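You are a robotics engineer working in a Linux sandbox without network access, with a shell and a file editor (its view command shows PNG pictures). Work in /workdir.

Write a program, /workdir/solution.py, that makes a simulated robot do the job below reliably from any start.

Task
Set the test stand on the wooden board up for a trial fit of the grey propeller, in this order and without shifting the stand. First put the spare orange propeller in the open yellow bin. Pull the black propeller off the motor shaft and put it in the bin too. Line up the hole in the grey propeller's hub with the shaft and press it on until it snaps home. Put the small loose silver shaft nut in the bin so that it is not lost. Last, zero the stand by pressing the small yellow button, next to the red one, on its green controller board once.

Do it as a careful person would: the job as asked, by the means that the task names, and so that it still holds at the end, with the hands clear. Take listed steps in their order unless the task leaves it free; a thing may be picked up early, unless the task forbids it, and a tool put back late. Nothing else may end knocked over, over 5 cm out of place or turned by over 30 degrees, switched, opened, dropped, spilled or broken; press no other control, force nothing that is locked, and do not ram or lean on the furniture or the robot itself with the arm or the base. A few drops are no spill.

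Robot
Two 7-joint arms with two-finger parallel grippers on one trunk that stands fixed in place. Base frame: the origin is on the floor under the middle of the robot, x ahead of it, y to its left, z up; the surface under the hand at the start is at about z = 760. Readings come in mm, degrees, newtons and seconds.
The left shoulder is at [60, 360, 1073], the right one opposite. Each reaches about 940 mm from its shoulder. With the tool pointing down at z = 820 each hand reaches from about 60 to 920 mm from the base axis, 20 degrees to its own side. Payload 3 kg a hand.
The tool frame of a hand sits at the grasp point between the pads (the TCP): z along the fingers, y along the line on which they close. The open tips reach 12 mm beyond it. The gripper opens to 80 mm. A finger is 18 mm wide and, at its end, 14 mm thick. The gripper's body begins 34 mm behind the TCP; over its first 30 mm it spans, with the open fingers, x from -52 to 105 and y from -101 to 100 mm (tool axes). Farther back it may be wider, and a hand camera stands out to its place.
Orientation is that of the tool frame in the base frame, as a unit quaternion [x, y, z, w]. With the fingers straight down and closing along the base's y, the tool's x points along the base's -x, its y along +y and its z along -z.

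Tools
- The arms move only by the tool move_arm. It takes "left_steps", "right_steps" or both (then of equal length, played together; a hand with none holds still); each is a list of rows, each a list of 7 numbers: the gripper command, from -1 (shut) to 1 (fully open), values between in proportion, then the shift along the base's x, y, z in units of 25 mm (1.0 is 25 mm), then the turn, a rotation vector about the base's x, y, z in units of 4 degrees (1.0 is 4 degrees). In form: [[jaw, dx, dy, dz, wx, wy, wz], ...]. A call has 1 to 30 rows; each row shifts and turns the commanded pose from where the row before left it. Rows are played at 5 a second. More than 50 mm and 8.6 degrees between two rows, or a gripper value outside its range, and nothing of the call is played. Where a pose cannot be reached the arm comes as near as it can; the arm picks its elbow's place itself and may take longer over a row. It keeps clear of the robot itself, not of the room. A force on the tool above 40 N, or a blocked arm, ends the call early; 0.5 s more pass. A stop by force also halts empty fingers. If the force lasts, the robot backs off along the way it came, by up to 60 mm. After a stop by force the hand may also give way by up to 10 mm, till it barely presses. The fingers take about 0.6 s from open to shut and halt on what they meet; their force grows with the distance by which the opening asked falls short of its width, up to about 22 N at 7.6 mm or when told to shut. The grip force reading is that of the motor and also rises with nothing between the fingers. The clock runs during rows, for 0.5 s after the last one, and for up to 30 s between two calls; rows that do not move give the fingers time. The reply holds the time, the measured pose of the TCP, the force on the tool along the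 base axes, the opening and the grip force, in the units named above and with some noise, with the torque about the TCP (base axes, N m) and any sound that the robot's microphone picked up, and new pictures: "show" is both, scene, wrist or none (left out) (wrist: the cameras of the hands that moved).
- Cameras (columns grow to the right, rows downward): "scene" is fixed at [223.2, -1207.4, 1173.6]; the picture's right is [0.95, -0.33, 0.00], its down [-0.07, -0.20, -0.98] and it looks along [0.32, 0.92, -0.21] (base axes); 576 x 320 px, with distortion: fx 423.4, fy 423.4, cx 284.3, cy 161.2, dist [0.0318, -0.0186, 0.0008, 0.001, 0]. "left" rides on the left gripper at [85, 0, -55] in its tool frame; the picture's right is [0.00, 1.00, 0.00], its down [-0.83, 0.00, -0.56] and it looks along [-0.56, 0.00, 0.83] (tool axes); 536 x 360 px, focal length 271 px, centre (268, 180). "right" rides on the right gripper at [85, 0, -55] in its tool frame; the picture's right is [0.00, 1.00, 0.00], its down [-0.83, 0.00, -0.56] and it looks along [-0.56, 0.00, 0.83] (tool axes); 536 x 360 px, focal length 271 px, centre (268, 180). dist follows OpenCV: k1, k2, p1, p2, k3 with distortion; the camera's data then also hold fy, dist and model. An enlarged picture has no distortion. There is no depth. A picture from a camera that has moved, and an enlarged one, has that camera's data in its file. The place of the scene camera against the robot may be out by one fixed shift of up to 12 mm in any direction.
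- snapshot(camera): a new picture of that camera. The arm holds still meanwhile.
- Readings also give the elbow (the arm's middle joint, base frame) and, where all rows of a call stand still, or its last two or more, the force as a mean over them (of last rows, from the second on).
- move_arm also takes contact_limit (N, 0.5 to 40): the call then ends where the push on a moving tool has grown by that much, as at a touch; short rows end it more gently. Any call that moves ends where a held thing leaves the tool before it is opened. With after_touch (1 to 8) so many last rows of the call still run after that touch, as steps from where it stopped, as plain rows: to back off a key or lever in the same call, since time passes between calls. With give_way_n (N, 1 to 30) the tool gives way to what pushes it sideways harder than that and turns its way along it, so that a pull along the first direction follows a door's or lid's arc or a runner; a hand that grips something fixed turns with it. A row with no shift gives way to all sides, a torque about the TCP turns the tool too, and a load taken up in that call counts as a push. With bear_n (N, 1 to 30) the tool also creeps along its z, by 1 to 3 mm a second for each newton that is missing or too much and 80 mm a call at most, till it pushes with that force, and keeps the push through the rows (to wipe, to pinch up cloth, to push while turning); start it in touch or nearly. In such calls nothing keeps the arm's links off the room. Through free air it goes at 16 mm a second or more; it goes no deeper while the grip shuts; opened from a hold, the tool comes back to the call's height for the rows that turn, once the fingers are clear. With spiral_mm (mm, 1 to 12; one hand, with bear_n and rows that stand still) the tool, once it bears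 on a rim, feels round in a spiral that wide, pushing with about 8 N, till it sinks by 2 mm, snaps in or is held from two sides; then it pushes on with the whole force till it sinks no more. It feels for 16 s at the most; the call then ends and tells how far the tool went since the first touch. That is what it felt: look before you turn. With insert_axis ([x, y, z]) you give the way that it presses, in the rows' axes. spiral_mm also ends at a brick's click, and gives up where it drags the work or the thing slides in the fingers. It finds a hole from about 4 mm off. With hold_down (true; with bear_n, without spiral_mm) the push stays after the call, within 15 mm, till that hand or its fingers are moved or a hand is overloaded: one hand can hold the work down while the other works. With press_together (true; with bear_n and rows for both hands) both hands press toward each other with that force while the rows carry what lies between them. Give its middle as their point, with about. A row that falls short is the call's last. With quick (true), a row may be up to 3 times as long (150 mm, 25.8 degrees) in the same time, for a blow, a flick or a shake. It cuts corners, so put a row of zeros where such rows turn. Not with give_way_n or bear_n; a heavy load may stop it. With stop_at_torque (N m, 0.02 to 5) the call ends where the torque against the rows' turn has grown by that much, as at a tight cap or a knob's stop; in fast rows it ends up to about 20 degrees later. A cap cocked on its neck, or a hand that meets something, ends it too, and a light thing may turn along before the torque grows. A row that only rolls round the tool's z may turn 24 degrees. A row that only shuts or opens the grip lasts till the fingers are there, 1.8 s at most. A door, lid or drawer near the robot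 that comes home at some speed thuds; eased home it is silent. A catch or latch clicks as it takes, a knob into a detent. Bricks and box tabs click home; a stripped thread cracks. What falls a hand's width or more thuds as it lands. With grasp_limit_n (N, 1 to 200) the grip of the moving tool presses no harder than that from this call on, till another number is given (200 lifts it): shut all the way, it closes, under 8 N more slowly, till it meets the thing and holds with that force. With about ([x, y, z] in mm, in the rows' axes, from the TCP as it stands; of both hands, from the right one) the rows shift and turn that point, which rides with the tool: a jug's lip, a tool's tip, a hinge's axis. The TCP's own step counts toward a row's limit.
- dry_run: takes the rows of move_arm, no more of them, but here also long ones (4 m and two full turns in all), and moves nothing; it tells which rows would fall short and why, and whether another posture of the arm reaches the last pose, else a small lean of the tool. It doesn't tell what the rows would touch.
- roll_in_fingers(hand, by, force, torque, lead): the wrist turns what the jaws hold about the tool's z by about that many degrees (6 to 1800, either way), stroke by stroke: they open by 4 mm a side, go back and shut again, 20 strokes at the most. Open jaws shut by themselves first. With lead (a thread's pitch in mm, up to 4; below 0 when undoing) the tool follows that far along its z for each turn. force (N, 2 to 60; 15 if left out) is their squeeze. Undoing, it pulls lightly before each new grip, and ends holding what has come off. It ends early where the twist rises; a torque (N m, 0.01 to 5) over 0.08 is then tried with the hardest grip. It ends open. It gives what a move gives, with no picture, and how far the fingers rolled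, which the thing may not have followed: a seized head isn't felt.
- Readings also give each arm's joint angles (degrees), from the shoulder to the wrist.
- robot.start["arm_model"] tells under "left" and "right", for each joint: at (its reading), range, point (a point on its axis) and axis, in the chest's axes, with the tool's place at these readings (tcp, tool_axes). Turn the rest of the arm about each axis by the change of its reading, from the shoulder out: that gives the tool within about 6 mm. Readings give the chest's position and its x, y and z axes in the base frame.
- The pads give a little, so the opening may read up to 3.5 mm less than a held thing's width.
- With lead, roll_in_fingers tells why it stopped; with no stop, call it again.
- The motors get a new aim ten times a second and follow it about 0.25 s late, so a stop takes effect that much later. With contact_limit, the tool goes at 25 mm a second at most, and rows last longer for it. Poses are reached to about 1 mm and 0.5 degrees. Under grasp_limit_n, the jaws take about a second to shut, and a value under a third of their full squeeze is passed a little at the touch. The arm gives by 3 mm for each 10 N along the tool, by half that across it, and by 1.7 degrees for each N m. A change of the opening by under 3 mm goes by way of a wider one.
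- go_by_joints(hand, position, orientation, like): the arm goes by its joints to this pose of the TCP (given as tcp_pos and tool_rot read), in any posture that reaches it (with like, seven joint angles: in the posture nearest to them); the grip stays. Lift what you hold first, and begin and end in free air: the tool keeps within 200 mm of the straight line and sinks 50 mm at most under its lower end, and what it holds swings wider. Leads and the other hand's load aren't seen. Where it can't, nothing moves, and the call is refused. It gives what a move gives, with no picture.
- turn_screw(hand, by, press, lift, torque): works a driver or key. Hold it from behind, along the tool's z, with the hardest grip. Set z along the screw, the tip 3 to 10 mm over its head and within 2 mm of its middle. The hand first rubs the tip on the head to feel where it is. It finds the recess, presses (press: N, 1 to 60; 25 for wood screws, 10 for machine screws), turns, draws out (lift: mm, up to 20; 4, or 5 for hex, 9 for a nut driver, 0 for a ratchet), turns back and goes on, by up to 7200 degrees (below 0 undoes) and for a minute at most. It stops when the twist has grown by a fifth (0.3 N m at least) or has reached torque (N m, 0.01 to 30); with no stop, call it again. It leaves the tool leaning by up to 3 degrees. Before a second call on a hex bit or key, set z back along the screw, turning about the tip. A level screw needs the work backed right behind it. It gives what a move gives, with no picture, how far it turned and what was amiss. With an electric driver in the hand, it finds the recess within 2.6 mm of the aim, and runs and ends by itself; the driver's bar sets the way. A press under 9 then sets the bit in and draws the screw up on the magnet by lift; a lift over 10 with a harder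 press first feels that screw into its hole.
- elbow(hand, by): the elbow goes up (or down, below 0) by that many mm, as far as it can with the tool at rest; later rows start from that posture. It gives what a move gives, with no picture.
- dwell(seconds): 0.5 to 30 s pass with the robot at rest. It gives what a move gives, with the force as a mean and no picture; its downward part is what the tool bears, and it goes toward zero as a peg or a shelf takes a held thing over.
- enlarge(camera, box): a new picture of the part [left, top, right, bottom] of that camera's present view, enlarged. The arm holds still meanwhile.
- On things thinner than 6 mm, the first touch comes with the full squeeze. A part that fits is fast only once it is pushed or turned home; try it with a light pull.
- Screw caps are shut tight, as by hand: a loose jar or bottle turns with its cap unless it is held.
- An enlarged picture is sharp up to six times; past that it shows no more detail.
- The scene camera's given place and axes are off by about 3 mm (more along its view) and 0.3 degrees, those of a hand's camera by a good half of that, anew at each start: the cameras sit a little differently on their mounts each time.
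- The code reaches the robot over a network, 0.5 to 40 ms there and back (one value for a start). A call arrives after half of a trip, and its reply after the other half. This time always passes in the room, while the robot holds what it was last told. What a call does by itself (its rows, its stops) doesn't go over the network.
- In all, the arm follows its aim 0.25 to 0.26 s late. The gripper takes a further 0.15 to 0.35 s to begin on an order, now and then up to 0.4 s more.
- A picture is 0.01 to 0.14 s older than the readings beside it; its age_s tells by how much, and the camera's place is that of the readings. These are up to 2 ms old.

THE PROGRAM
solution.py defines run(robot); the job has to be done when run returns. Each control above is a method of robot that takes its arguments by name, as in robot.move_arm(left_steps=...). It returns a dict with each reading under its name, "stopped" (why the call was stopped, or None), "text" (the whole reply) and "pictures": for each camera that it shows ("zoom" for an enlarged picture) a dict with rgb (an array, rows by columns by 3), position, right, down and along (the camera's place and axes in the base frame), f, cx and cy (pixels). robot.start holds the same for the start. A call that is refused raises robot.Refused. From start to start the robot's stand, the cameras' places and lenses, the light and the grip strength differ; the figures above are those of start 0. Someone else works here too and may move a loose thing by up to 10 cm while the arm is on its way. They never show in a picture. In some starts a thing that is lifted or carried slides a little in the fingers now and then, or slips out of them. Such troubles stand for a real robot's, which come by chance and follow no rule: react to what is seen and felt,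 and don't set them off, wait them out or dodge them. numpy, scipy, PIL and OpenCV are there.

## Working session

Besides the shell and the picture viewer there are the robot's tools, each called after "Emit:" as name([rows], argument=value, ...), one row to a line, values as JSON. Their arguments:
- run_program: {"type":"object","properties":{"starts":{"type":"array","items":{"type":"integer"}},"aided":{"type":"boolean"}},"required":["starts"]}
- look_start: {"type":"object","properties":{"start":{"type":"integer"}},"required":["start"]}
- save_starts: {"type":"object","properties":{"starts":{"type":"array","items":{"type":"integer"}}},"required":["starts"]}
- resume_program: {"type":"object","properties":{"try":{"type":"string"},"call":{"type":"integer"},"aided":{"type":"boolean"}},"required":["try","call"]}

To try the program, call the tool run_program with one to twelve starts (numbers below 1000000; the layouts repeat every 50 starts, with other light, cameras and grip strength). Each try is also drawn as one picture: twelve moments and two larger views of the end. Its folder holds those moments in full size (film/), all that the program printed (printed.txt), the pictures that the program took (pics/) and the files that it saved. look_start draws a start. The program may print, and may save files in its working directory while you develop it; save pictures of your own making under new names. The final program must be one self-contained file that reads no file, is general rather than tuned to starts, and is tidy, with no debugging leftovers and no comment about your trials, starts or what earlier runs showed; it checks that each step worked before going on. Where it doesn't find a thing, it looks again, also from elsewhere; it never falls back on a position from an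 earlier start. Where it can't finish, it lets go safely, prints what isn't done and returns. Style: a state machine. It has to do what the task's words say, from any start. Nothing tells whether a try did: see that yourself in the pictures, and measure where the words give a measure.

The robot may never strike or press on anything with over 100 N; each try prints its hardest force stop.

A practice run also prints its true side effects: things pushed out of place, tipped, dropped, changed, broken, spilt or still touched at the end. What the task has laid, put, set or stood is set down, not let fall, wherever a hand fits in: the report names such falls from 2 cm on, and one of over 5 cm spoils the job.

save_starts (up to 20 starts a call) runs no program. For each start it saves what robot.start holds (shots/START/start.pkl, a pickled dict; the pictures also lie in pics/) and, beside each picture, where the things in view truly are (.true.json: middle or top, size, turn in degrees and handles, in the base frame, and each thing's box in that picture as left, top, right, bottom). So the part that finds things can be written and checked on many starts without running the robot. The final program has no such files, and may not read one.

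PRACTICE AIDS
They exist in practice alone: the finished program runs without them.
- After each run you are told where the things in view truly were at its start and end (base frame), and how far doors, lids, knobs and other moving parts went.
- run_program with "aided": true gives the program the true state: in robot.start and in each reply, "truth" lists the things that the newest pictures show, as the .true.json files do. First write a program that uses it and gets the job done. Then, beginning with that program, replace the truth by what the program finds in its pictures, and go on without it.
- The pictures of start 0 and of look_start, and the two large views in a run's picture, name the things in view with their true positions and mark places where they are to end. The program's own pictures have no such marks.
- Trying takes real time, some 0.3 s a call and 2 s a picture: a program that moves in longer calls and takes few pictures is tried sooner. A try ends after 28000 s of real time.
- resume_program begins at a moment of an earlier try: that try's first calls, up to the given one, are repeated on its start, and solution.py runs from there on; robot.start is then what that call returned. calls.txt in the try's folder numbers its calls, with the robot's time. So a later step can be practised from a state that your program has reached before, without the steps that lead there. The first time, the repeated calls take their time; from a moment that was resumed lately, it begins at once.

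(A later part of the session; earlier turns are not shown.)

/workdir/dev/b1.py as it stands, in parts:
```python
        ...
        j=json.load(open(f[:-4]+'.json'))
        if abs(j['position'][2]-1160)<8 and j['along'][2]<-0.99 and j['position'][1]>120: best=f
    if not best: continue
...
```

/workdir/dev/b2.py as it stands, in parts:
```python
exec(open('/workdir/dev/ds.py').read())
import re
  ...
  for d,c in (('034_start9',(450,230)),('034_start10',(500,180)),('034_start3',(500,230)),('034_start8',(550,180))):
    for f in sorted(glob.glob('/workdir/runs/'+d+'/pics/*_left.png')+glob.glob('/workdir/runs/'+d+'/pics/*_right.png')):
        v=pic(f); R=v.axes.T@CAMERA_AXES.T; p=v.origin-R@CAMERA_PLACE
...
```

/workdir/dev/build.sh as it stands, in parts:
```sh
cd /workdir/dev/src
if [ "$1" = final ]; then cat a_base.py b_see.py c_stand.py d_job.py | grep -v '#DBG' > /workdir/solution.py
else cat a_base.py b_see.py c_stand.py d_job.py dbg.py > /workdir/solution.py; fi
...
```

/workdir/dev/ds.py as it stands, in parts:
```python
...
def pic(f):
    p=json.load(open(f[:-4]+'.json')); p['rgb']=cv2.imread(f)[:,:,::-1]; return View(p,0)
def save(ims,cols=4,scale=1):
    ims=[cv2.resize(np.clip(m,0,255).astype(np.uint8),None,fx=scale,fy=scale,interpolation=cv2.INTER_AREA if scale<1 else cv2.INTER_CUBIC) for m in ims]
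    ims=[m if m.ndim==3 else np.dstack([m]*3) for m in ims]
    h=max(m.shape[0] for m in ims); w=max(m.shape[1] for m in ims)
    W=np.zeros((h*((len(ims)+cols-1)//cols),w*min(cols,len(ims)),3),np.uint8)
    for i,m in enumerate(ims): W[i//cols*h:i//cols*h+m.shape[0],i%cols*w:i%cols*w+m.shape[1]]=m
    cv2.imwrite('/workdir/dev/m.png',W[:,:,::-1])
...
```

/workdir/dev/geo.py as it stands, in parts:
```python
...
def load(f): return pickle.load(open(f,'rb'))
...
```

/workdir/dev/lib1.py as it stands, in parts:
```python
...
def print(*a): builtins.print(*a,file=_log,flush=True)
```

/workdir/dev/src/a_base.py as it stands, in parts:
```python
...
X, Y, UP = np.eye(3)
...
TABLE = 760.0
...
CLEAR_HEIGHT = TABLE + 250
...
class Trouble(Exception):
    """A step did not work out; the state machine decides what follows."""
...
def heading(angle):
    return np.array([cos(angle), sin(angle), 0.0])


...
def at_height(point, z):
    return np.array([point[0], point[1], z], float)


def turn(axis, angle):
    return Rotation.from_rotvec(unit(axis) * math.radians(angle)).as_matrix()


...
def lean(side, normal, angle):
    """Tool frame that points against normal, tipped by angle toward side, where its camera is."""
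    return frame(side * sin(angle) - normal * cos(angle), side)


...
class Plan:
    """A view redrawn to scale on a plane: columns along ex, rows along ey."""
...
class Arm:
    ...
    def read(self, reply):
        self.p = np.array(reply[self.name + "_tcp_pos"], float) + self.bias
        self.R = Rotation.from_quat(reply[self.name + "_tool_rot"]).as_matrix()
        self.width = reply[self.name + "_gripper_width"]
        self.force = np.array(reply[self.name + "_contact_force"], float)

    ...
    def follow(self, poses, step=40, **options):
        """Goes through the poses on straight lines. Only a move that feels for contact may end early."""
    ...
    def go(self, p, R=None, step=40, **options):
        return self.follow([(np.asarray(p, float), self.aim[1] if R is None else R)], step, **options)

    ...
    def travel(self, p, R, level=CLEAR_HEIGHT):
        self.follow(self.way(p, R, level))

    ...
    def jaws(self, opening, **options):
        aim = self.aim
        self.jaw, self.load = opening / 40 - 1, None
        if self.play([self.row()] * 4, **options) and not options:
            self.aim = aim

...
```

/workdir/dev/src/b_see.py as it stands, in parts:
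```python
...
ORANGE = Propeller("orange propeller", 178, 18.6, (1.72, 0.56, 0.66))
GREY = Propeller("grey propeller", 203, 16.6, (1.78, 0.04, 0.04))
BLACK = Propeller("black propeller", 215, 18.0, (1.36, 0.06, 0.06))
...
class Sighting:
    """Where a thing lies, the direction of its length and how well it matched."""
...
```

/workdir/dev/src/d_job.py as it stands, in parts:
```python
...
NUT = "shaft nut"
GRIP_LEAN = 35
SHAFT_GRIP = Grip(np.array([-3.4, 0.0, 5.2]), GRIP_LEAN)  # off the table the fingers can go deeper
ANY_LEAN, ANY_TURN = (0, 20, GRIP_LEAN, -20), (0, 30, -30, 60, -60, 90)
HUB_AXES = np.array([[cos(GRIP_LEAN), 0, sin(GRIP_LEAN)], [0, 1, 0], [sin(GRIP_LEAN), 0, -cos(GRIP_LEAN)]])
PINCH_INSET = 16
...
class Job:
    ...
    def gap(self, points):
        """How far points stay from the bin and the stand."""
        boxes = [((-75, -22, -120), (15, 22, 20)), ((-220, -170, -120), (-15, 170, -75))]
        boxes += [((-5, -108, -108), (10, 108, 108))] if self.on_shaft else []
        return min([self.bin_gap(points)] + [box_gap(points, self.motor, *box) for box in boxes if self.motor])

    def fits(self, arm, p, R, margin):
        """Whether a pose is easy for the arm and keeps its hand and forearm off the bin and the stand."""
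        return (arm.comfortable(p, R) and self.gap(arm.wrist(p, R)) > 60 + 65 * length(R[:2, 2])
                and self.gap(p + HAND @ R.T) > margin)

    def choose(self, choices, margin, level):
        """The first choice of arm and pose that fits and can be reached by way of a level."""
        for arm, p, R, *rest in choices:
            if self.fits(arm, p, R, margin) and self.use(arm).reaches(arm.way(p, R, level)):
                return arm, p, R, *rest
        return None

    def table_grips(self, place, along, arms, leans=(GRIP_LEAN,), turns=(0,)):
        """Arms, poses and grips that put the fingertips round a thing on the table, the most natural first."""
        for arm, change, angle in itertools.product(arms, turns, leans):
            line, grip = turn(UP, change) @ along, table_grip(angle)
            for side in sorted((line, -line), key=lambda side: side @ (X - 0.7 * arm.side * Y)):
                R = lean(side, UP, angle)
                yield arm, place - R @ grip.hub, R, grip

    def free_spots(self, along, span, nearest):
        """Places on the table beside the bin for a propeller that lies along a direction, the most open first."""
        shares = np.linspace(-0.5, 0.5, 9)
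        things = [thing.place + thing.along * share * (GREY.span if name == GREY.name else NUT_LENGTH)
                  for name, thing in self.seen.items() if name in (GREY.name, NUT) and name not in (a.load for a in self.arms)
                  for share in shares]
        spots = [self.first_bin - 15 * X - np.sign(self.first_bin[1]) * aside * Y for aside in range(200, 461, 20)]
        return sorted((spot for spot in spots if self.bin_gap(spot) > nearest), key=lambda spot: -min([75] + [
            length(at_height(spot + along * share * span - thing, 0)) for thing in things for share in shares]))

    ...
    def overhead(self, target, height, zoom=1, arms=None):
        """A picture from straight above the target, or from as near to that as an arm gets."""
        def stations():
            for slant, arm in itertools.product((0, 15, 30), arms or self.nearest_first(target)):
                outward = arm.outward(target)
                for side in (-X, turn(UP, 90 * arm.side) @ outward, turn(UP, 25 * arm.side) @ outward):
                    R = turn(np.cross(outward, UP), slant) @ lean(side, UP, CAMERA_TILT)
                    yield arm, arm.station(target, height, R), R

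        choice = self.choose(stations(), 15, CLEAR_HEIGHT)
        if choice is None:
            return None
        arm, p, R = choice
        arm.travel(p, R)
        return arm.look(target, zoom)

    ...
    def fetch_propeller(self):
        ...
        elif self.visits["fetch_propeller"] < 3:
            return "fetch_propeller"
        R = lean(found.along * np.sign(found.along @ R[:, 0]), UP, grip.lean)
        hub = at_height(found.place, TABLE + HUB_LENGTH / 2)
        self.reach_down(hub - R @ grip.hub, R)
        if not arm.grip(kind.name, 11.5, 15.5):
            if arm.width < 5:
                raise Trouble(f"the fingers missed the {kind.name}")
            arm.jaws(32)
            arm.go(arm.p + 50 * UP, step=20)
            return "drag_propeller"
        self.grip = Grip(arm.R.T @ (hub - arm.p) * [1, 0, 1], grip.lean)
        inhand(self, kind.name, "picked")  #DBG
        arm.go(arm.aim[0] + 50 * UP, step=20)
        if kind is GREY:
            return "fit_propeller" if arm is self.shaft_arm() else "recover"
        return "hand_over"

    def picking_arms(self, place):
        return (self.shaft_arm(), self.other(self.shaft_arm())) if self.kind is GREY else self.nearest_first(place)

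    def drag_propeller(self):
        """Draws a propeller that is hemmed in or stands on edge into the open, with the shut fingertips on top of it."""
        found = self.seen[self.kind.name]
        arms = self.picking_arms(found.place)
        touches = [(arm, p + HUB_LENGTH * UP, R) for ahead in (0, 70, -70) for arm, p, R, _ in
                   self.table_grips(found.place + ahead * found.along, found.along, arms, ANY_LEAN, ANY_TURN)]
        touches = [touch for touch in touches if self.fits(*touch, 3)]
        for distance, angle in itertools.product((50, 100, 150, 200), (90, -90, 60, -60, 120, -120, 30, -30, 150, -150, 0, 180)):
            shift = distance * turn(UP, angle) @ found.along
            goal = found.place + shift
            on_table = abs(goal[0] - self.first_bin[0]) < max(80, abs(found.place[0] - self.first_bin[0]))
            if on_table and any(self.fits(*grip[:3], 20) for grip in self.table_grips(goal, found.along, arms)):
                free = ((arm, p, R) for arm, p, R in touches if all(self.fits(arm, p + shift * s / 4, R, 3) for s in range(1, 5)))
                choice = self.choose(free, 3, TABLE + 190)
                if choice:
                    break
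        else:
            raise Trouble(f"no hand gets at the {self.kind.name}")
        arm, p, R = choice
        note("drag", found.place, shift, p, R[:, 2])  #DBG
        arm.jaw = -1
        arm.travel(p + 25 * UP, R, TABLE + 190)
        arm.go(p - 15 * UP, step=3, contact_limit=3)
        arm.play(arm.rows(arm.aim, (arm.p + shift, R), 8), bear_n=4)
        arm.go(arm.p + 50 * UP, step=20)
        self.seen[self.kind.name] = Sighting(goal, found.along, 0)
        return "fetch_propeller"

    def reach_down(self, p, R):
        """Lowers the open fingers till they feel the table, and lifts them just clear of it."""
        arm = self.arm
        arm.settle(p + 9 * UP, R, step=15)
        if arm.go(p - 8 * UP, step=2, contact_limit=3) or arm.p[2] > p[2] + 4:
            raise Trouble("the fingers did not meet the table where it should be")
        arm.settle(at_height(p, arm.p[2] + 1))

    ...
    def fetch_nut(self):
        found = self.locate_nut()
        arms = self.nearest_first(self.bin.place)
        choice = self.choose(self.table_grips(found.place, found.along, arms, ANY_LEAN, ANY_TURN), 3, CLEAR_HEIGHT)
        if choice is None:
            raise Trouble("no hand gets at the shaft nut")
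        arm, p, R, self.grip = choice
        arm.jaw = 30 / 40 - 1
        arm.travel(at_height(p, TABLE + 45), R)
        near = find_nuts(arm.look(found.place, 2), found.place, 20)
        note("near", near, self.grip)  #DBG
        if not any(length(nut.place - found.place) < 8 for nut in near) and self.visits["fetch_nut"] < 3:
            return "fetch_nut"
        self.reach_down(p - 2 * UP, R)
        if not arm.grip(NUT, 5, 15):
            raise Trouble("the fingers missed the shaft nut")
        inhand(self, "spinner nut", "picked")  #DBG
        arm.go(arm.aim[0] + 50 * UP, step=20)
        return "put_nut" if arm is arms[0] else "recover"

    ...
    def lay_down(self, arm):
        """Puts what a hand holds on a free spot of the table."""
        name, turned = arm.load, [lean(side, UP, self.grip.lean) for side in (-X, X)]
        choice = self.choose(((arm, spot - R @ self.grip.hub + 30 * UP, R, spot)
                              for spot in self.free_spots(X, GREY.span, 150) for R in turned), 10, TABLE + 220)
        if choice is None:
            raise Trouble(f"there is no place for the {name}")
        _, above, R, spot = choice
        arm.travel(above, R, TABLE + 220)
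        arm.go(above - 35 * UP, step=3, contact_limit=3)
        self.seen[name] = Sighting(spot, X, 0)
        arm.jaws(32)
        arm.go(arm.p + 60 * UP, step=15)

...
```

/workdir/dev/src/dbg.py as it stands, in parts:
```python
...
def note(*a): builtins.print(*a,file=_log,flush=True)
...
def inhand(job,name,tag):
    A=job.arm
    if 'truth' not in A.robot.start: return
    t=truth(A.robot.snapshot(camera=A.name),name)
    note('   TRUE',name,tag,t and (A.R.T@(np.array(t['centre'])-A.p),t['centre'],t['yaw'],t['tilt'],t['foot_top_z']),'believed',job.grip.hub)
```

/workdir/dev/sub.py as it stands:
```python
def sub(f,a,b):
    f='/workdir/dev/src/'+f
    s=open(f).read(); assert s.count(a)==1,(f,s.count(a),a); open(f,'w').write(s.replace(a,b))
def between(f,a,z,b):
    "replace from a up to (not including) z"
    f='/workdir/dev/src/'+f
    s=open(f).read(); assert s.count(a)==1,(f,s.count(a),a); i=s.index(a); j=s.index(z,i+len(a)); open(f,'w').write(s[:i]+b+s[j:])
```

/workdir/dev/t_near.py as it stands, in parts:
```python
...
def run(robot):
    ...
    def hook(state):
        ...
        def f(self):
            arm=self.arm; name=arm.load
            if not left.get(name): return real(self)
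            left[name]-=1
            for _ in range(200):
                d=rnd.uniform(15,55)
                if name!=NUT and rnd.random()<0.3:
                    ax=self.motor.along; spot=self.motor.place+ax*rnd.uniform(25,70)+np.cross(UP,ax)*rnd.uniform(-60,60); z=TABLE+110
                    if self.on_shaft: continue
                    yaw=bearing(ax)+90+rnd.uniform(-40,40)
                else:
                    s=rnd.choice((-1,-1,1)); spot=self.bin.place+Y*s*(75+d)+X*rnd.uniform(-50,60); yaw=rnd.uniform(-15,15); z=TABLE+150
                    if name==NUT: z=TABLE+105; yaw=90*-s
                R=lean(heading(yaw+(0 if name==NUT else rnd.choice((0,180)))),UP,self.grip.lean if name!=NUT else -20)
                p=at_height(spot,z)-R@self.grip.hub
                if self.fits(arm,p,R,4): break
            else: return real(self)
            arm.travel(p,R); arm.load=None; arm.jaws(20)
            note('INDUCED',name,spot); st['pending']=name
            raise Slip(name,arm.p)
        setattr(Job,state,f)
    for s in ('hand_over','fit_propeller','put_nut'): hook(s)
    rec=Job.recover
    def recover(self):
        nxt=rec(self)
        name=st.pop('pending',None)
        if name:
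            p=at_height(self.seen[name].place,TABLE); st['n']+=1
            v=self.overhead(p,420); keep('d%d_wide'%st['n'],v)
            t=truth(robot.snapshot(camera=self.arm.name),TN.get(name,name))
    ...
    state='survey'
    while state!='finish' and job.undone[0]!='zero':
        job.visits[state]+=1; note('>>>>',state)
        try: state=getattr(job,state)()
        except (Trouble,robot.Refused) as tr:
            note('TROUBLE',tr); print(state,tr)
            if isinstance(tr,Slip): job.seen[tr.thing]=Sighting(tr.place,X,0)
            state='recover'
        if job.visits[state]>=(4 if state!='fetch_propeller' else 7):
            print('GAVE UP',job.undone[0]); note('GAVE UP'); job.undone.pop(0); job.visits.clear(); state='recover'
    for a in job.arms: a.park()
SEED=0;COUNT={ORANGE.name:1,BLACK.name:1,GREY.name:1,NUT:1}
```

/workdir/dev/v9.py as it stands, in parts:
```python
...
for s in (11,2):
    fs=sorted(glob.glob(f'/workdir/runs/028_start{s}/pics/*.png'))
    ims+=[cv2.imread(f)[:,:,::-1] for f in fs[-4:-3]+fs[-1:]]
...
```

View /workdir/dev/m.png

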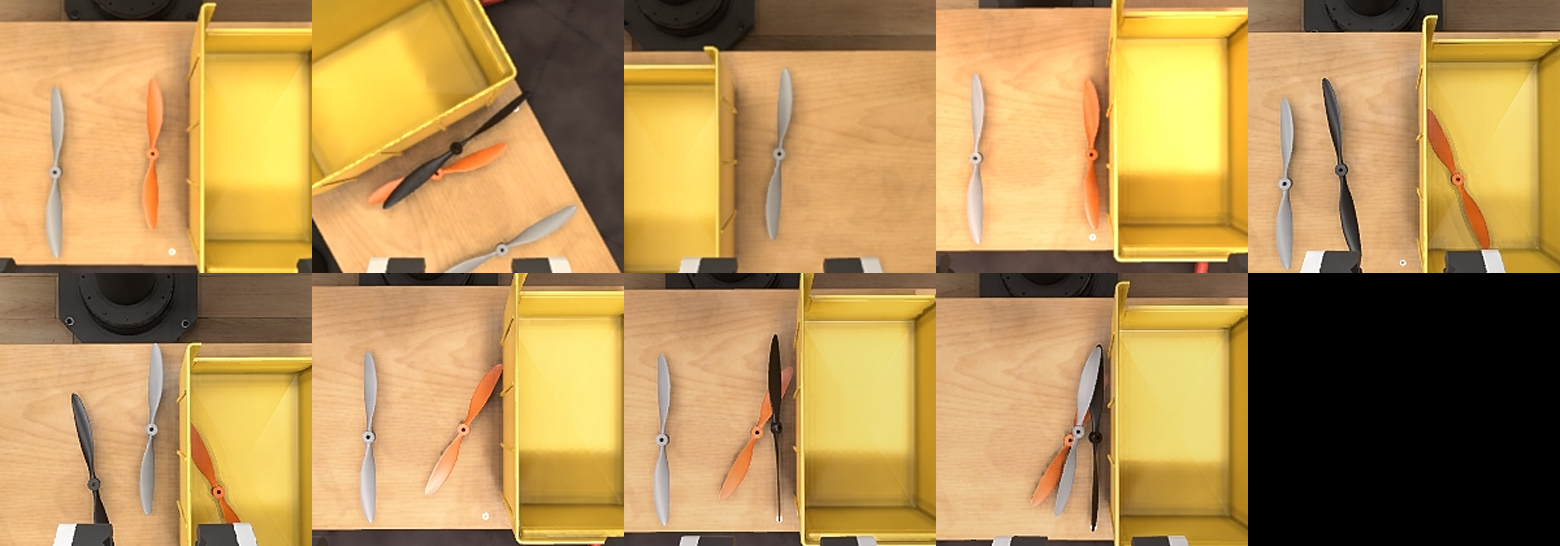

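```bash
cd /workdir; python - <<'EOF'
exec(open('/workdir/dev/ds.py').read())
import glob
d='runs/034_start8'
ims=[]
for f in sorted(glob.glob(d+'/pics/*.png'))[:14]:
    j=json.load(open(f[:-4]+'.json')); print(f,np.round(j['position']),np.round(j['along'],2))
hub=np.array([811.3,-97.3,874]); ax=heading(136.5); le=np.cross(UP,ax)
for f in glob.glob(d+'/pics/*_right.png')+glob.glob(d+'/pics/*_left.png'):
    j=json.load(open(f[:-4]+'.json'))
    if j['position'][2]>1100 and abs(j['along'][2]+.83)<0.03 and abs(j['position'][1]+170)<20:
        v=pic(f); p=Plan(v,at_height(hub-60*ax,775),300,0.8,le,ax); im=np.clip(p.rgb,0,255).astype(np.uint8).copy()
        def px(a,l): return (int(p.half+l/.8),int(p.half+(a+60)/.8))
        cv2.rectangle(im,px(-220,-170),px(-15,170),(255,0,255),1)
        for a in range(-300,200,50): cv2.putText(im,str(a),(0,px(a,0)[1]),0,.4,(0,255,255))
        for l in range(-250,300,50): cv2.putText(im,str(l),(px(0,l)[0],12),0,.4,(0,255,255))
        ims.append(im); ims.append(v.rgb); break
save(ims,2,1)
EOF
```

```text
runs/034_start8/pics/000_left.png [ 480.  130. 1239.] [ 0.56 -0.   -0.83]
runs/034_start8/pics/000_right.png [ 377. -275. 1204.] [ 0.56 -0.   -0.83]
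runs/034_start8/pics/000_scene.png [ 180. -740. 1338.] [ 0.45  0.76 -0.46]
runs/034_start8/pics/008_right.png [ 579. -180. 1181.] [ 0. -0. -1.]
runs/034_start8/pics/015_left.png [ 580.  180. 1180.] [-0. -0. -1.]
runs/034_start8/pics/019_left.png [ 547.  181. 1161.] [-0. -0. -1.]
runs/034_start8/pics/024_right.png [ 475. -167. 1161.] [ 0.56 -0.   -0.83]
runs/034_start8/pics/030_zoom.png [ 829. -118. 1094.] [-0.   -0.01 -1.  ]
runs/034_start8/pics/031_zoom.png [ 829. -118. 1094.] [-0.   -0.01 -1.  ]
runs/034_start8/pics/037_right.png [ 550. -271. 1016.] [ 0.  0. -1.]
runs/034_start8/pics/041_right.png [ 550. -308.  913.] [-0.   -0.02 -1.  ]
runs/034_start8/pics/048_right.png [ 551. -306.  869.] [-0.   -0.02 -1.  ]
runs/034_start8/pics/059_right.png [ 452. -222.  934.] [ 0.52  0.48 -0.71]
runs/034_start8/pics/068_left.png [413. -66. 861.] [ 0.43 -0.87 -0.26]
```

View /workdir/dev/m.png

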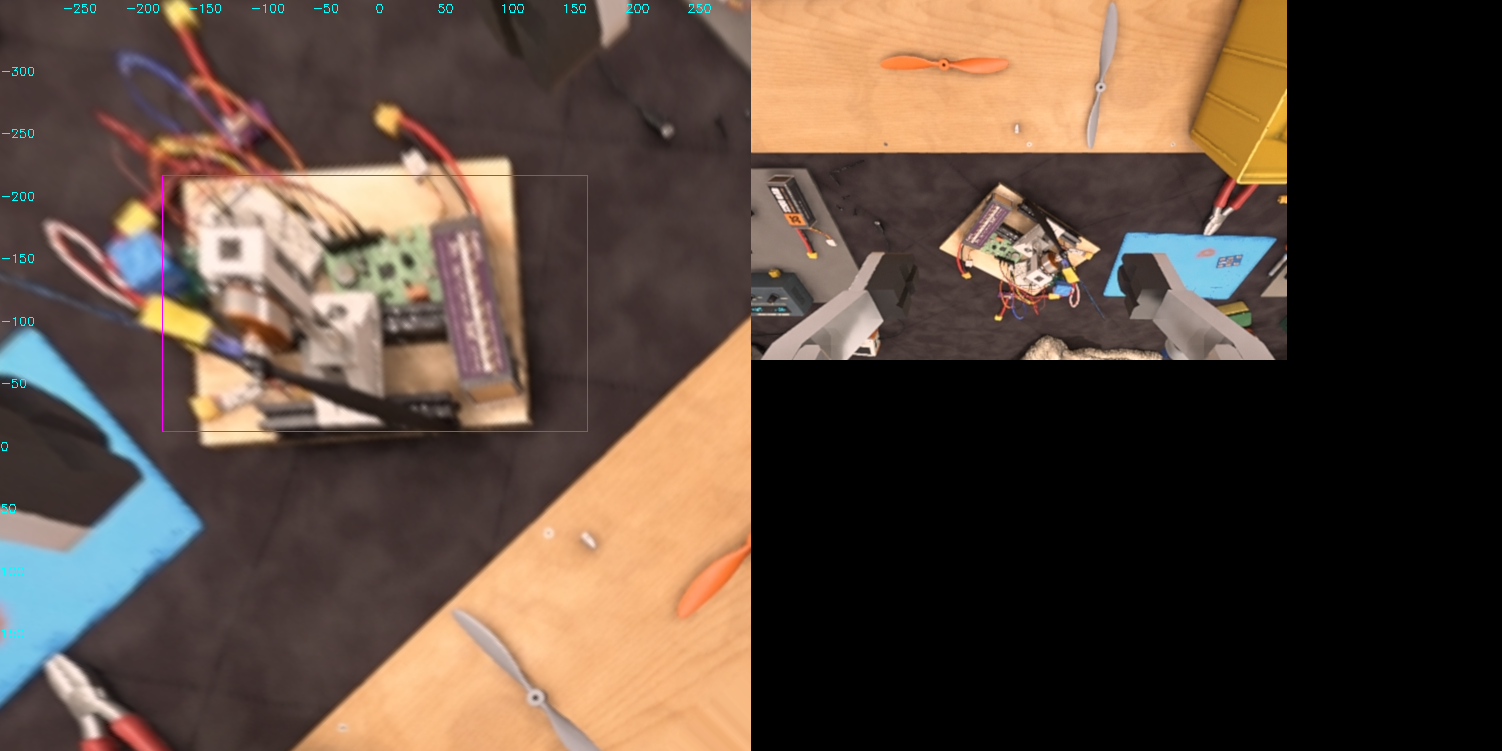

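```bash
cd /workdir; cat > /tmp/ed1.py <<'EOF'
exec(open('/workdir/dev/sub.py').read())
F='d_job.py'
sub('a_base.py','self.jaw, self.load = opening / 40 - 1, None','self.jaw, self.load = min(opening / 40 - 1, 1), None')
sub(F,'((-220, -170, -120), (-15, 170, -75))','((-230, -150, -120), (-8, 125, -75))')
sub(F,'ANY_LEAN, ANY_TURN = (0, 20, GRIP_LEAN, -20), (0, 30, -30, 60, -60, 90)\n','ANY_LEAN = (0, 20, GRIP_LEAN, -20)\n')
between(F,'    def table_grips(','    def free_spots(','''    def table_grips(self, place, along, arms, leans=(GRIP_LEAN,)):
        """Arms, poses and grips that put the fingertips round a thing on the table, the most natural first."""
        for arm, grip in itertools.product(arms, map(table_grip, leans)):
            for side in sorted((along, -along), key=lambda side: side @ (X - 0.7 * arm.side * Y)):
                R = lean(side, UP, grip.lean)
                yield arm, place - R @ grip.hub, R, grip

''')
sub(F,'''        if choice is None:
            return "drag_propeller"
''','''        if choice is None:
            return "move_aside"
''')
sub(F,'''            arm.jaws(32)
            arm.go(arm.p + 50 * UP, step=20)
            return "drag_propeller"
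''','''            return "topple_propeller"
''')
between(F,'    def drag_propeller(self):','    def reach_down(','''    def move_aside(self):
        """Takes a hemmed-in propeller by any grip that fits, also by a blade or askew, to lay it down in the open."""
        found = self.seen[self.kind.name]

        def grips():
            for skew, ahead in itertools.product((0, 30, -30, 60, -60), (0, 50, -50, 75, -75)):
                spot, line = found.place + ahead * found.along, turn(UP, skew) @ found.along
                turned = spot + np.outer(np.linspace(-0.5, 0.5, 9) * self.kind.span - ahead, line)
                if skew == 0 or self.gap(turned) > 0:
                    yield from self.table_grips(spot, line, self.picking_arms(spot), ANY_LEAN)

        choice = self.choose(grips(), 3, CLEAR_HEIGHT)
        if choice is None:
            raise Trouble(f"no hand gets at the {self.kind.name}")
        arm, p, R, self.grip = choice
        note("aside", p - found.place, self.grip, R[:, 1] @ found.along)  #DBG
        arm.jaw = (32 + 55 * abs(R[:, 1] @ found.along)) / 40 - 1
        arm.travel(at_height(p, TABLE + 60), R)
        self.reach_down(p - 2 * UP, R)
        if not arm.grip(self.kind.name, 2.5, 24):
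            raise Trouble(f"the fingers missed the {self.kind.name}")
        arm.go(arm.aim[0] + 50 * UP, step=15)
        return "recover"

    def topple_propeller(self):
        """Pushes a propeller that stands on edge between the fingers over, away from bin and stand."""
        arm = self.arm
        arm.jaws(20)
        p, R = arm.p + 9 * UP, arm.R
        shift = max((18 * R[:, 1], -18 * R[:, 1]), key=lambda shift: self.gap(p + 3 * shift))
        arm.follow([(p, R), (p + shift, R), (p + shift + 30 * UP, R)], step=6)
        return "fetch_propeller"

''')
sub(F,'''        choice = self.choose(self.table_grips(found.place, found.along, arms, ANY_LEAN, ANY_TURN), 3, CLEAR_HEIGHT)
''','''        grips = (self.table_grips(found.place, turn(UP, skew) @ found.along, [arm], ANY_LEAN)
                 for arm in arms for skew in (0, 30, -30, 60, -60, 90))
        choice = self.choose(itertools.chain(*grips), 3, CLEAR_HEIGHT)
''')
between(F,'        choice = self.choose(((arm, spot - R @ self.grip.hub + 30','        self.seen[name] = Sighting(spot','''        choice = self.choose(((arm, spot - R @ self.grip.hub, R, spot)
                              for spot in self.free_spots(X, GREY.span, 150) for R in turned), 10, CLEAR_HEIGHT)
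        if choice is None:
            raise Trouble(f"there is no place for the {name}")
        _, p, R, spot = choice
        arm.travel(at_height(p, CLEAR_HEIGHT - 50), R)
        arm.go(p - 5 * UP, step=5, contact_limit=3)
        inhand(self, name, "laid")  #DBG
''')
EOF
python /tmp/ed1.py; python - <<'EOF'
s=open('/workdir/dev/t_near.py').read()
s=s.replace("d=rnd.uniform(15,55)","d=rnd.uniform(50,100) if name!=NUT else rnd.uniform(25,70)").replace("yaw=rnd.uniform(-15,15); z=TABLE+150","yaw=rnd.uniform(-35,35); z=TABLE+150").replace("rnd.random()<0.3","rnd.random()<0.5")
s=s.replace("if name==NUT: z=TABLE+105; yaw=90*-s","if name==NUT: z=TABLE+50; yaw=90*s")
s=s.replace("            left[name]-=1\n","            left[name]-=1\n            if state=='lay_in_bin':\n                st['pending']=name; note('INDUCED lay'); raise Trouble('lay down')\n")
s=s.replace("if not left.get(name): return real(self)","if not left.get(name) or (state=='lay_in_bin')!=(left[name]==1 and name in (ORANGE.name,BLACK.name)): return real(self)")
s=s.replace("('hand_over','fit_propeller','put_nut')","('hand_over','fit_propeller','put_nut','lay_in_bin')")
s=s.replace("COUNT={ORANGE.name:1,BLACK.name:1,","COUNT={ORANGE.name:2,BLACK.name:2,").replace("(4 if state!='fetch_propeller' else 7)","(4 if state not in ('fetch_propeller','recover','hand_over') else 8)")
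s=s.replace("if self.fits(arm,p,R,4): break","if self.fits(arm,p,R,4) and p[2]-TABLE>45: break")
open('/workdir/dev/t_near.py','w').write(s)
EOF
bash dev/build.sh; cat dev/t_near.py >> solution.py
```

```text
1512 /workdir/solution.py
```

Emit:
run_program(starts=[0,1,2,3], aided=true)

```text
start 0: the program ran to its end; ended at 880 s after 543 calls; force stops 1, the hardest at 40 N; side effects: prop grey tipped; prop was dropped, not set down; black propeller was let fall 12 cm into its place; spinner nut was let fall 4 cm into its place; picture: runs/038_start0/film.png
truly, at the start (base frame, mm): orange propeller middle [550.0, -270.0, 765.0], turned -90.0 degrees; parts bin middle [550.0, 180.0, 822.0], turned -90.0 degrees; motor bell middle [827.0, -113.0, 874.0], turned to 0.0 degrees (shut 0.0, open 360.0); black propeller middle [811.0, -97.0, 874.0], turned -134.0 degrees; spinner nut middle [643.0, -170.0, 765.0], turned -90.0 degrees; grey propeller middle [580.0, -50.0, 765.0], turned 0.0 degrees; pliers middle [785.0, 217.0, 768.0], turned -8.0 degrees; marker pen middle [460.0, -450.0, 769.0], turned -90.0 degrees
truly, at the end (base frame, mm): orange propeller middle [569.0, 161.0, 769.0], turned 20.0 degrees; parts bin middle [550.0, 180.0, 822.0], turned -90.0 degrees; motor bell middle [827.0, -113.0, 874.0], turned to -0.6 degrees (shut 0.0, open 360.0); black propeller middle [596.0, 44.0, 765.0], turned -103.0 degrees; spinner nut middle [539.0, 316.0, 765.0], turned -178.0 degrees; grey propeller middle [517.0, 347.0, 768.0], turned 172.0 degrees; marker pen middle [460.0, -450.0, 769.0], turned -90.0 degrees; 4 mm hex key middle [730.0, -465.0, 762.0], turned -70.0 degrees; plug adapter middle [781.0, 347.0, 764.0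], turned -75.0 degrees
truly, parts that move: motor bell turns from 0 (shut) to 360 (open) degrees: 0 at the start, -0.6 to 0 on the way, -0.6 at the end; zero button slides from 0 (shut) to 1 (open) mm: -0 at the start, -0 to -0 on the way, -0 at the end; record button slides from 0 (shut) to 1 (open) mm: -0 at the start, -0 to -0 on the way, -0 at the end; cell key slides from 0 (shut) to 2 (open) mm: -0 at the start, -0 to -0 on the way, -0 at the end
hand_over the orange propeller slipped out of the fingers
lay_in_bin lay down
fetch_propeller the fingers missed the orange propeller
hand_over the black propeller slipped out of the fingers
move_aside the fingers missed the black propeller
move_aside the fingers missed the black propeller
move_aside the fingers missed the black propeller
move_aside the fingers missed the black propeller
GAVE UP black
fit_propeller the grey propeller slipped out of the fingers
move_aside the fingers missed the grey propeller
move_aside the fingers missed the grey propeller
move_aside the fingers missed the grey propeller
move_aside the fingers missed the grey propeller
GAVE UP grey
put_nut the shaft nut slipped out of the fingers
fetch_nut the shaft nut was not found
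fetch_nut the shaft nut was not found
fetch_nut the shaft nut was not found
GAVE UP nut

start 1: the program ran to its end; ended at 616 s after 385 calls; force stops 0; side effects: prop grey tipped; prop orange was dropped, not set down; orange propeller was let fall 9 cm into its place; spinner nut was let fall 4 cm into its place; picture: runs/038_start1/film.png
truly, at the start (base frame, mm): orange propeller middle [450.0, -220.0, 765.0], turned -90.0 degrees; parts bin middle [450.0, 230.0, 822.0], turned -90.0 degrees; motor bell middle [727.0, -63.0, 874.0], turned to 0.0 degrees (shut 0.0, open 360.0); black propeller middle [711.0, -47.0, 874.0], turned -134.0 degrees; spinner nut middle [543.0, -120.0, 765.0], turned -90.0 degrees; pliers middle [685.0, 267.0, 768.0], turned -8.0 degrees; grey propeller middle [480.0, 0.0, 765.0], turned 0.0 degrees; plug adapter middle [681.0, 396.0, 764.0], turned -75.0 degrees
truly, at the end (base frame, mm): orange propeller middle [482.0, 79.0, 765.0], turned 172.0 degrees; parts bin middle [450.0, 230.0, 822.0], turned -90.0 degrees; motor bell middle [727.0, -63.0, 874.0], turned to -0.3 degrees (shut 0.0, open 360.0); black propeller middle [460.0, 226.0, 769.0], turned -113.0 degrees; spinner nut middle [448.0, 309.0, 765.0], turned -140.0 degrees; marker pen middle [360.0, -400.0, 769.0], turned -90.0 degrees; 4 mm hex key middle [630.0, -415.0, 762.0], turned -70.0 degrees; plug adapter middle [681.0, 396.0, 764.0], turned -75.0 degrees; pliers middle [685.0, 267.0, 768.0], turned -8.0 degrees; small battery middle [685.0, -530.0, 778.0], turned 178.0 degrees; logger's USB plug middle [757.0, -399.0, 764.0], turned 96.0 degrees; big battery middle [730.0, -180.0, 781.0], turned 148.0 degrees
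truly, parts that move: motor bell turns from 0 (shut) to 360 (open) degrees: 0 at the start, -0.3 to 0 on the way, -0.3 at the end
hand_over the orange propeller slipped out of the fingers
move_aside the fingers missed the orange propeller
move_aside the fingers missed the orange propeller
move_aside the fingers missed the orange propeller
move_aside the fingers missed the orange propeller
GAVE UP orange
hand_over the black propeller slipped out of the fingers
lay_in_bin lay down
fit_propeller the grey propeller slipped out of the fingers
move_aside the fingers missed the grey propeller
move_aside the fingers missed the grey propeller
move_aside the fingers missed the grey propeller
move_aside the fingers missed the grey propeller
GAVE UP grey
put_nut the shaft nut slipped out of the fingers

start 2: the program ran to its end; ended at 99 s after 70 calls; force stops 0; side effects: prop orange is still touched; picture: runs/038_start2/film.png
truly, at the start (base frame, mm): orange propeller middle [500.0, -270.0, 765.0], turned -90.0 degrees; parts bin middle [500.0, 180.0, 822.0], turned -90.0 degrees; motor bell middle [777.0, -113.0, 874.0], turned to 0.0 degrees (shut 0.0, open 360.0); black propeller middle [761.0, -97.0, 874.0], turned -134.0 degrees; spinner nut middle [593.0, -170.0, 765.0], turned -90.0 degrees; big battery middle [780.0, -230.0, 781.0], turned 148.0 degrees; marker pen middle [410.0, -450.0, 769.0], turned -90.0 degrees; grey propeller middle [530.0, -50.0, 765.0], turned 0.0 degrees; 4 mm hex key middle [680.0, -465.0, 762.0], turned -70.0 degrees
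truly, at the end (base frame, mm): orange propeller middle [485.0, -380.0, 1068.0], turned -179.0 degrees; parts bin middle [500.0, 180.0, 822.0], turned -90.0 degrees; motor bell middle [777.0, -113.0, 874.0], turned to 0.0 degrees (shut 0.0, open 360.0); black propeller middle [761.0, -97.0, 874.0], turned -134.0 degrees; spinner nut middle [593.0, -170.0, 765.0], turned -90.0 degrees; marker pen middle [410.0, -450.0, 769.0], turned -90.0 degrees; 4 mm hex key middle [680.0, -465.0, 762.0], turned -70.0 degrees; plug adapter middle [731.0, 346.0, 764.0], turned -75.0 degrees; pliers middle [735.0, 217.0, 768.0], turned -8.0 degrees; small battery middle [735.0, -580.0, 778.0], turned 178.0 degrees; big battery middle [780.0, -230.0, 781.0], turned 148.0 degrees
truly, parts that move: motor bell turns from 0 (shut) to 360 (open) degrees: 0 at the start, 0 to 0 on the way, 0 at the end
hand_over the right arm was stopped (out of reach)
recover the right arm was stopped (out of reach)
recover the right arm was stopped (out of reach)
recover the right arm was stopped (out of reach)
recover the right arm was stopped (out of reach)
recover the right arm was stopped (out of reach)
recover the right arm was stopped (out of reach)
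recover the right arm was stopped (out of reach)
recover the right arm was stopped (out of reach)
GAVE UP orange
recover the right arm was stopped (out of reach)
recover the right arm was stopped (out of reach)
recover the right arm was stopped (out of reach)
recover the right arm was stopped (out of reach)
recover the right arm was stopped (out of reach)
recover the right arm was stopped (out of reach)
recover the right arm was stopped (out of reach)
recover the right arm was stopped (out of reach)
GAVE UP black
recover the right arm was stopped (out of reach)
recover the right arm was stopped (out of reach)
recover the right arm was stopped (out of reach)
recover the right arm was stopped (out of reach)
recover the right arm was stopped (out of reach)
recover the right arm was stopped (out of reach)
recover the right arm was stopped (out of reach)
recover the right arm was stopped (out of reach)
GAVE UP grey
recover the right arm was stopped (out of reach)
recover the right arm was stopped (out of reach)
recover the right arm was stopped (out of reach)
recover the right arm was stopped (out of reach)
recover the right arm was stopped (out of reach)
recover the right arm was stopped (out of reach)
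recover the right arm was stopped (out of reach)
recover the right arm was stopped (out of reach)
GAVE UP nut

start 3: the program ran to its end; ended at 106 s after 75 calls; force stops 0; side effects: prop orange is still touched; picture: runs/038_start3/film.png
truly, at the start (base frame, mm): orange propeller middle [500.0, -220.0, 765.0], turned -90.0 degrees; parts bin middle [500.0, 230.0, 822.0], turned -90.0 degrees; motor bell middle [777.0, -63.0, 874.0], turned to 0.0 degrees (shut 0.0, open 360.0); black propeller middle [761.0, -47.0, 874.0], turned -134.0 degrees; spinner nut middle [593.0, -120.0, 765.0], turned -90.0 degrees; marker pen middle [410.0, -400.0, 769.0], turned -90.0 degrees; 4 mm hex key middle [680.0, -415.0, 762.0], turned -70.0 degrees
truly, at the end (base frame, mm): orange propeller middle [486.0, -380.0, 1071.0], turned 180.0 degrees; parts bin middle [500.0, 230.0, 822.0], turned -90.0 degrees; motor bell middle [777.0, -63.0, 874.0], turned to 0.0 degrees (shut 0.0, open 360.0); black propeller middle [761.0, -47.0, 874.0], turned -134.0 degrees; spinner nut middle [593.0, -120.0, 765.0], turned -90.0 degrees; marker pen middle [410.0, -400.0, 769.0], turned -90.0 degrees; 4 mm hex key middle [680.0, -415.0, 762.0], turned -70.0 degrees; plug adapter middle [731.0, 397.0, 764.0], turned -75.0 degrees; pliers middle [735.0, 267.0, 768.0], turned -8.0 degrees; small battery middle [735.0, -530.0, 778.0], turned 178.0 degrees
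truly, parts that move: motor bell turns from 0 (shut) to 360 (open) degrees: 0 at the start, 0 to 0 on the way, 0 at the end; zero button slides from 0 (shut) to 1 (open) mm: -0 at the start, -0 to -0 on the way, -0 at the end
hand_over the right arm was stopped (out of reach)
recover the right arm was stopped (out of reach)
recover the right arm was stopped (out of reach)
recover the right arm was stopped (out of reach)
recover the right arm was stopped (out of reach)
recover the right arm was stopped (out of reach)
recover the right arm was stopped (out of reach)
recover the right arm was stopped (out of reach)
recover the right arm was stopped (out of reach)
GAVE UP orange
recover the right arm was stopped (out of reach)
recover the right arm was stopped (out of reach)
recover the right arm was stopped (out of reach)
recover the right arm was stopped (out of reach)
recover the right arm was stopped (out of reach)
recover the right arm was stopped (out of reach)
recover the right arm was stopped (out of reach)
recover the right arm was stopped (out of reach)
GAVE UP black
recover the right arm was stopped (out of reach)
recover the right arm was stopped (out of reach)
recover the right arm was stopped (out of reach)
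recover the right arm was stopped (out of reach)
recover the right arm was stopped (out of reach)
recover the right arm was stopped (out of reach)
recover the right arm was stopped (out of reach)
recover the right arm was stopped (out of reach)
GAVE UP grey
recover the right arm was stopped (out of reach)
recover the right arm was stopped (out of reach)
recover the right arm was stopped (out of reach)
recover the right arm was stopped (out of reach)
recover the right arm was stopped (out of reach)
recover the right arm was stopped (out of reach)
recover the right arm was stopped (out of reach)
recover the right arm was stopped (out of reach)
GAVE UP nut
```

```bash
cd /workdir; for r in 038_start0 038_start1; do echo == $r; sed -n '/INDUCED/,$p' runs/$r/log.txt | grep -B1 -E "^(aside|LANDED|close look|near|TROUBLE the fingers|   TRUE.*(laid|picked)|nut in|>>>> topple)" | grep -v '^--\|>>>> [fm]\|parked' | sed 's/Sighting//g; s/array//g; s/place=//g; s/along=//g; s/np.float..//g; s/score=//g; s/\(0\.[0-9][0-9]\)[0-9]*/\1/g; s/  */ /g; s/J \[.*\]//' | awk '!/^[0-9]/ {if ($0 ~ /TROUBLE/) print prev; print} {prev=$0}' | cut -c1-140 | head -64; done
```

```text
== 038_start0
LANDED 1 orange propeller ([553.0, 31.0, 765.0], 178.0, 2)
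close look (([552.3, 29.4, 766. ]), ([-1., 0., 0.]), (0.74))
aside [50. -1.7 8. ] Grip(hub=([-0., 0., 8.]), lean=0) 0.86
 TRUE orange propeller laid (([50.2, -0.1, 17.3]), [485.0, -141.0, 769.0], -178.0, 66, [756.0, 783.0]) believed [-0. 0. 8.]
close look (([ 486.1, -148. , 766. ]), ([1., 0., 0.]), (0.73))
near (([ 485.6, -148. , 766. ]), ([1. , 0.1, 0. ]), (0.74))
 TRUE orange propeller picked (([-4.3, -0.1, 10. ]), [486.0, -148.0, 765.0], -177.0, 2, [759.0, 771.0]) believed [-4.3 -0. 10.6]
 TRUE orange propeller laid (([-61.7, 0.8, 46.1]), [534.0, -141.0, 771.0], 179.0, 73, [759.0, 784.0]) believed [-60.5 -0. 45.9]
LANDED 2 orange propeller ([534.0, -138.0, 767.0], 180.0, 28)
close look (([ 534.2, -139.8, 766. ]), ([1., 0., 0.]), (0.62))
near None
214 right 4 [ 538.1 -135. 783.3] F [ 0.4 8.8 15.9] w 1.6  
TROUBLE the fingers missed the orange propeller
close look (([ 482.9, -144.6, 766. ]), ([1. , 0.1, 0. ]), (0.73))
near (([ 482.4, -144.9, 766. ]), ([1. , 0.1, 0. ]), (0.75))
 TRUE orange propeller picked (([-5.5, -0.3, 9.6]), [483.0, -145.0, 765.0], -172.0, 1, [760.0, 771.0]) believed [-5.3 -0. 10.3]
LANDED 3 black propeller ([600.0, 28.0, 765.0], -115.0, 3)
close look (([599.6, 27.5, 766. ]), ([0.9, 0.3, 0. ]), (0.75))
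aside [-72.8 -25.1 11.2] Grip(hub=([-4.8, 0. , 10.3]), lean=35) 2.0403787305899867e-17
349 left 4 [527.5 2.4 776.2] F [-0.3 -0.4 0.1] w 1.7  
TROUBLE the fingers missed the black propeller
close look (([597.6, 35. , 766. ]), ([0.9, 0.4, 0. ]), (0.76))
aside [-69. -30.7 9.8] Grip(hub=([-2.9, 0. , 9.4]), lean=20) 7.61472111246368e-17
387 left 4 [528.5 3.1 777.2] F [-1. -0.9 4.8] w 1.7  
TROUBLE the fingers missed the black propeller
close look (([594.9, 42.1, 766. ]), ([0.9, 0.5, 0. ]), (0.74))
aside [-66.4 -36. 9.8] Grip(hub=([-2.9, 0. , 9.4]), lean=20) 1.4629025255415954e-17
417 left 4 [528.4 6.2 777.1] F [-1.3 1.6 4.2] w 0.0  
TROUBLE the fingers missed the black propeller
close look (([599. , 36.7, 766. ]), ([0.9, 0.4, 0. ]), (0.75))
aside [-67.6 -33.7 9.8] Grip(hub=([-2.9, 0. , 9.4]), lean=20) -8.091546999113228e-18
452 left 4 [532.3 -0.5 782.6] F [-0.6 -2.2 13.6] w 1.1  
TROUBLE the fingers missed the black propeller
close look (([602.8, -82.4, 766. ]), ([0.2, 1. , 0. ]), (0.75))
near (([602.9, -82. , 766. ]), ([0.2, 1. , 0. ]), (0.76))
 TRUE grey propeller picked (([-3.7, 0.3, 10.9]), [603.0, -81.0, 765.0], 79.0, 0, [760.0, 770.0]) believed [-4.9 0. 10.8]
LANDED 4 grey propeller ([518.0, 352.0, 765.0], 168.0, 0)
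close look (([517.2, 350.5, 766. ]), ([-1. , 0.2, 0. ]), (0.78))
aside [-49. 10. 8.] Grip(hub=([-0., 0., 8.]), lean=0) -4.798004771820838e-18
511 left 4 [468.3 359.4 778.1] F [-2.5 -3. 13.5] w 1.8  
TROUBLE the fingers missed the grey propeller
close look (([517.2, 347.7, 766. ]), ([-1. , 0.2, 0. ]), (0.61))
aside [-51.1 9.5 11.2] Grip(hub=([-4.8, 0. , 10.3]), lean=35) 1.6925886598127583e-17
542 left 4 [466.2 358.1 776.1] F [-0.7 0.9 -0.5] w 1.8  
TROUBLE the fingers missed the grey propeller
close look (([517.9, 347.7, 766. ]), ([-1. , 0.2, 0. ]), (0.61))
aside [-74.6 11.8 9.8] Grip(hub=([-2.9, 0. , 9.4]), lean=20) 8.088841112683893e-18
575 left 4 [442.9 359.2 775.8] F [0. 0.5 1.3] w 1.3  
TROUBLE the fingers missed the grey propeller
close look (([517.2, 346.3, 766. ]), ([-1. , 0.1, 0. ]), (0.61))
aside [-76.1 11.4 11.2] Grip(hub=([-4.8, 0. , 10.3]), lean=35) 1.2510822619965534e-17
609 left 4 [441. 357.6 776. ] F [0.3 0.2 1.4] w 1.2  
TROUBLE the fingers missed the grey propeller
close look (([516.5, 345.6, 766. ]), ([-1. , 0.1, 0. ]), (0.60))
close look []
close look []
close look [(([ 643.5, -170. , 766. ]), ([ 1., -0., 0.]), (0.99))]
near [(([ 645.5, -171.5, 766. ]), ([ 1., -0., 0.]), (0.96))] Grip(hub=([-0., 0., 8.]), lean=0)
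 TRUE spinner nut picked (([1. , 1. , 7.3]), [643.0, -169.0, 766.0], -91.0, 91, [760.0, 772.0]) believed [-0. 0. 8.]
LANDED 5 shaft nut ([539.0, 316.0, 765.0], -178.0, 90)
bin (([549.5, 178.5, 760. ]), ([ 1., -0., -0.]), 0.97)
nut in bin (True, False)
close look []
close look []
== 038_start1
LANDED 1 orange propeller ([492.0, 91.0, 765.0], 159.0, 2)
close look (([491.7, 89.8, 766. ]), ([-0.9, 0.4, 0. ]), (0.77))
aside [ 48.7 -18.2 11.2] Grip(hub=([-4.8, 0. , 10.3]), lean=35) 8.912899005856904e-18
118 left 4 [540.7 71.6 776.1] F [ 0.2 0.2 -0.3] w 1.7  
TROUBLE the fingers missed the orange propeller
close look (([488.9, 88.4, 766. ]), ([-0.9, 0.3, 0. ]), (0.57))
aside [ 49. -17.3 11.2] Grip(hub=([-4.8, 0. , 10.3]), lean=35) 2.053018507548763e-17
142 left 4 [538. 71.1 775.8] F [-1. -0.1 -0.1] w 1.7  
TROUBLE the fingers missed the orange propeller
close look (([486.1, 80.5, 766. ]), ([-1. , 0.2, 0. ]), (0.75))
aside [ 75.9 -12.7 11.2] Grip(hub=([-4.8, 0. , 10.3]), lean=35) 3.9470197557489685e-18
165 left 4 [561.9 68. 776.6] F [ 0.9 -0.5 1.3] w 0.2  
TROUBLE the fingers missed the orange propeller
close look (([484.8, 84.2, 766. ]), ([-1. , 0.2, 0. ]), (0.75))
aside [ 73.9 -15.7 9.8] Grip(hub=([-2.9, 0. , 9.4]), lean=20) -1.1468821146277987e-17
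191 left 4 [559.3 69. 776.5] F [ 0.2 -0.9 3.4] w 0.9  
TROUBLE the fingers missed the orange propeller
LANDED 2 black propeller ([666.0, -7.0, 765.0], 56.0, 3)
close look (([665.9, -7.2, 766. ]), ([1. , 0.2, 0. ]), (0.71))
aside [-49.1 -9.5 8. ] Grip(hub=([-0., 0., 8.]), lean=0) 6.66274657811958e-18
 TRUE black propeller laid (([-50.2, 1.2, 15.9]), [485.0, -209.0, 768.0], 26.0, 64, [667.0, 870.0]) believed [-0. 0. 8.]
close look (([ 483.9, -200. , 766. ]), ([1. , 0.1, 0. ]), (0.69))
near (([ 484.3, -200.4, 766. ]), ([1. , 0.1, 0. ]), (0.69))
 TRUE black propeller picked (([-3.9, 0.1, 10. ]), [484.0, -200.0, 765.0], 48.0, 2, [756.0, 774.0]) believed [-4.4 -0. 10.3]
 TRUE black propeller laid (([-81.3, 0.7, 49.3]), [435.0, -211.0, 769.0], 16.0, 73, [662.0, 877.0]) believed [-81.1 0. 47.4]
LANDED 3 black propeller ([435.0, -202.0, 765.0], 45.0, 3)
close look (([ 434.5, -200.8, 766. ]), ([1., 0., 0.]), (0.74))
near (([ 434.4, -201.1, 766. ]), ([1., 0., 0.]), (0.69))
 TRUE black propeller picked (([-5.6, -0. , 9. ]), [435.0, -202.0, 765.0], 45.0, 0, [760.0, 770.0]) believed [-5.4 0. 9.8]
close look (([479.5, -1. , 766. ]), ([1., 0., 0.]), (0.76))
near (([479.1, -1.1, 766. ]), ([1., 0., 0.]), (0.74))
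 TRUE grey propeller picked (([-6.5, 1.1, 10.1]), [480.0, 0.0, 765.0], 0.0, 0, [760.0, 770.0]) believed [-6.1 -0. 11. ]
LANDED 4 grey propeller ([637.0, -55.0, 765.0], -149.0, 0)
close look (([636. , -56.4, 766. ]), ([0.9, 0.5, 0. ]), (0.76))
aside [-42.9 -25.8 8. ] Grip(hub=([-0., 0., 8.]), lean=0) 9.328041076593955e-18
457 left 4 [593.8 -82.7 776.4] F [-1.9 0.8 6.2] w 1.7  
TROUBLE the fingers missed the grey propeller
close look (([638.8, -55.7, 766. ]), ([0.9, 0.5, 0. ]), (0.57))
aside [-43.1 -25.4 8. ] Grip(hub=([-0., 0., 8.]), lean=0) 2.0196700715062638e-18
488 left 4 [596. -81.9 773.3] F [-0.5 -0.1 0.2] w 1.5  
TROUBLE the fingers missed the grey propeller
close look (([638.8, -56.4, 766. ]), ([0.9, 0.5, 0. ]), (0.58))
aside [-43.1 -25.4 8. ] Grip(hub=([-0., 0., 8.]), lean=0) 2.0196700715062638e-18
518 left 4 [595.5 -81.3 772.9] F [ 0.3 -0.3 0.2] w 1.8  
TROUBLE the fingers missed the grey propeller
close look (([638.8, -56.4, 766. ]), ([0.9, 0.5, 0. ]), (0.56))
aside [-42.6 -26.1 8. ] Grip(hub=([-0., 0., 8.]), lean=0) -3.918180466811527e-17
548 left 4 [596.2 -82.2 773.1] F [ 0.3 -0.3 0.1] w 1.6  
TROUBLE the fingers missed the grey propeller
close look (([638.8, -57.1, 766. ]), ([0.9, 0.5, 0. ]), (0.55))
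close look [(([ 544. , -119.8, 766. ]), ([ 1. , -0.1, 0. ]), (0.99)), (([ 574.5, -100.1, 766. ]), ([0.9, 0.5, 0. ]), (0.96))]
near [(([ 544.8, -121.2, 766. ]), ([ 1., -0., 0.]), (0.98))] Grip(hub=([-0., 0., 8.]), lean=0)
 TRUE spinner nut picked (([1.3, 1.4, 7.3]), [543.0, -118.0, 766.0], -96.0, 88, [759.0, 773.0]) believed [-0. 0. 8.]
LANDED 5 shaft nut ([448.0, 309.0, 765.0], -140.0, 116)
bin (([448.4, 229.1, 760. ]), ([1., 0., 0.]), 0.99)
nut in bin (True, False)
```

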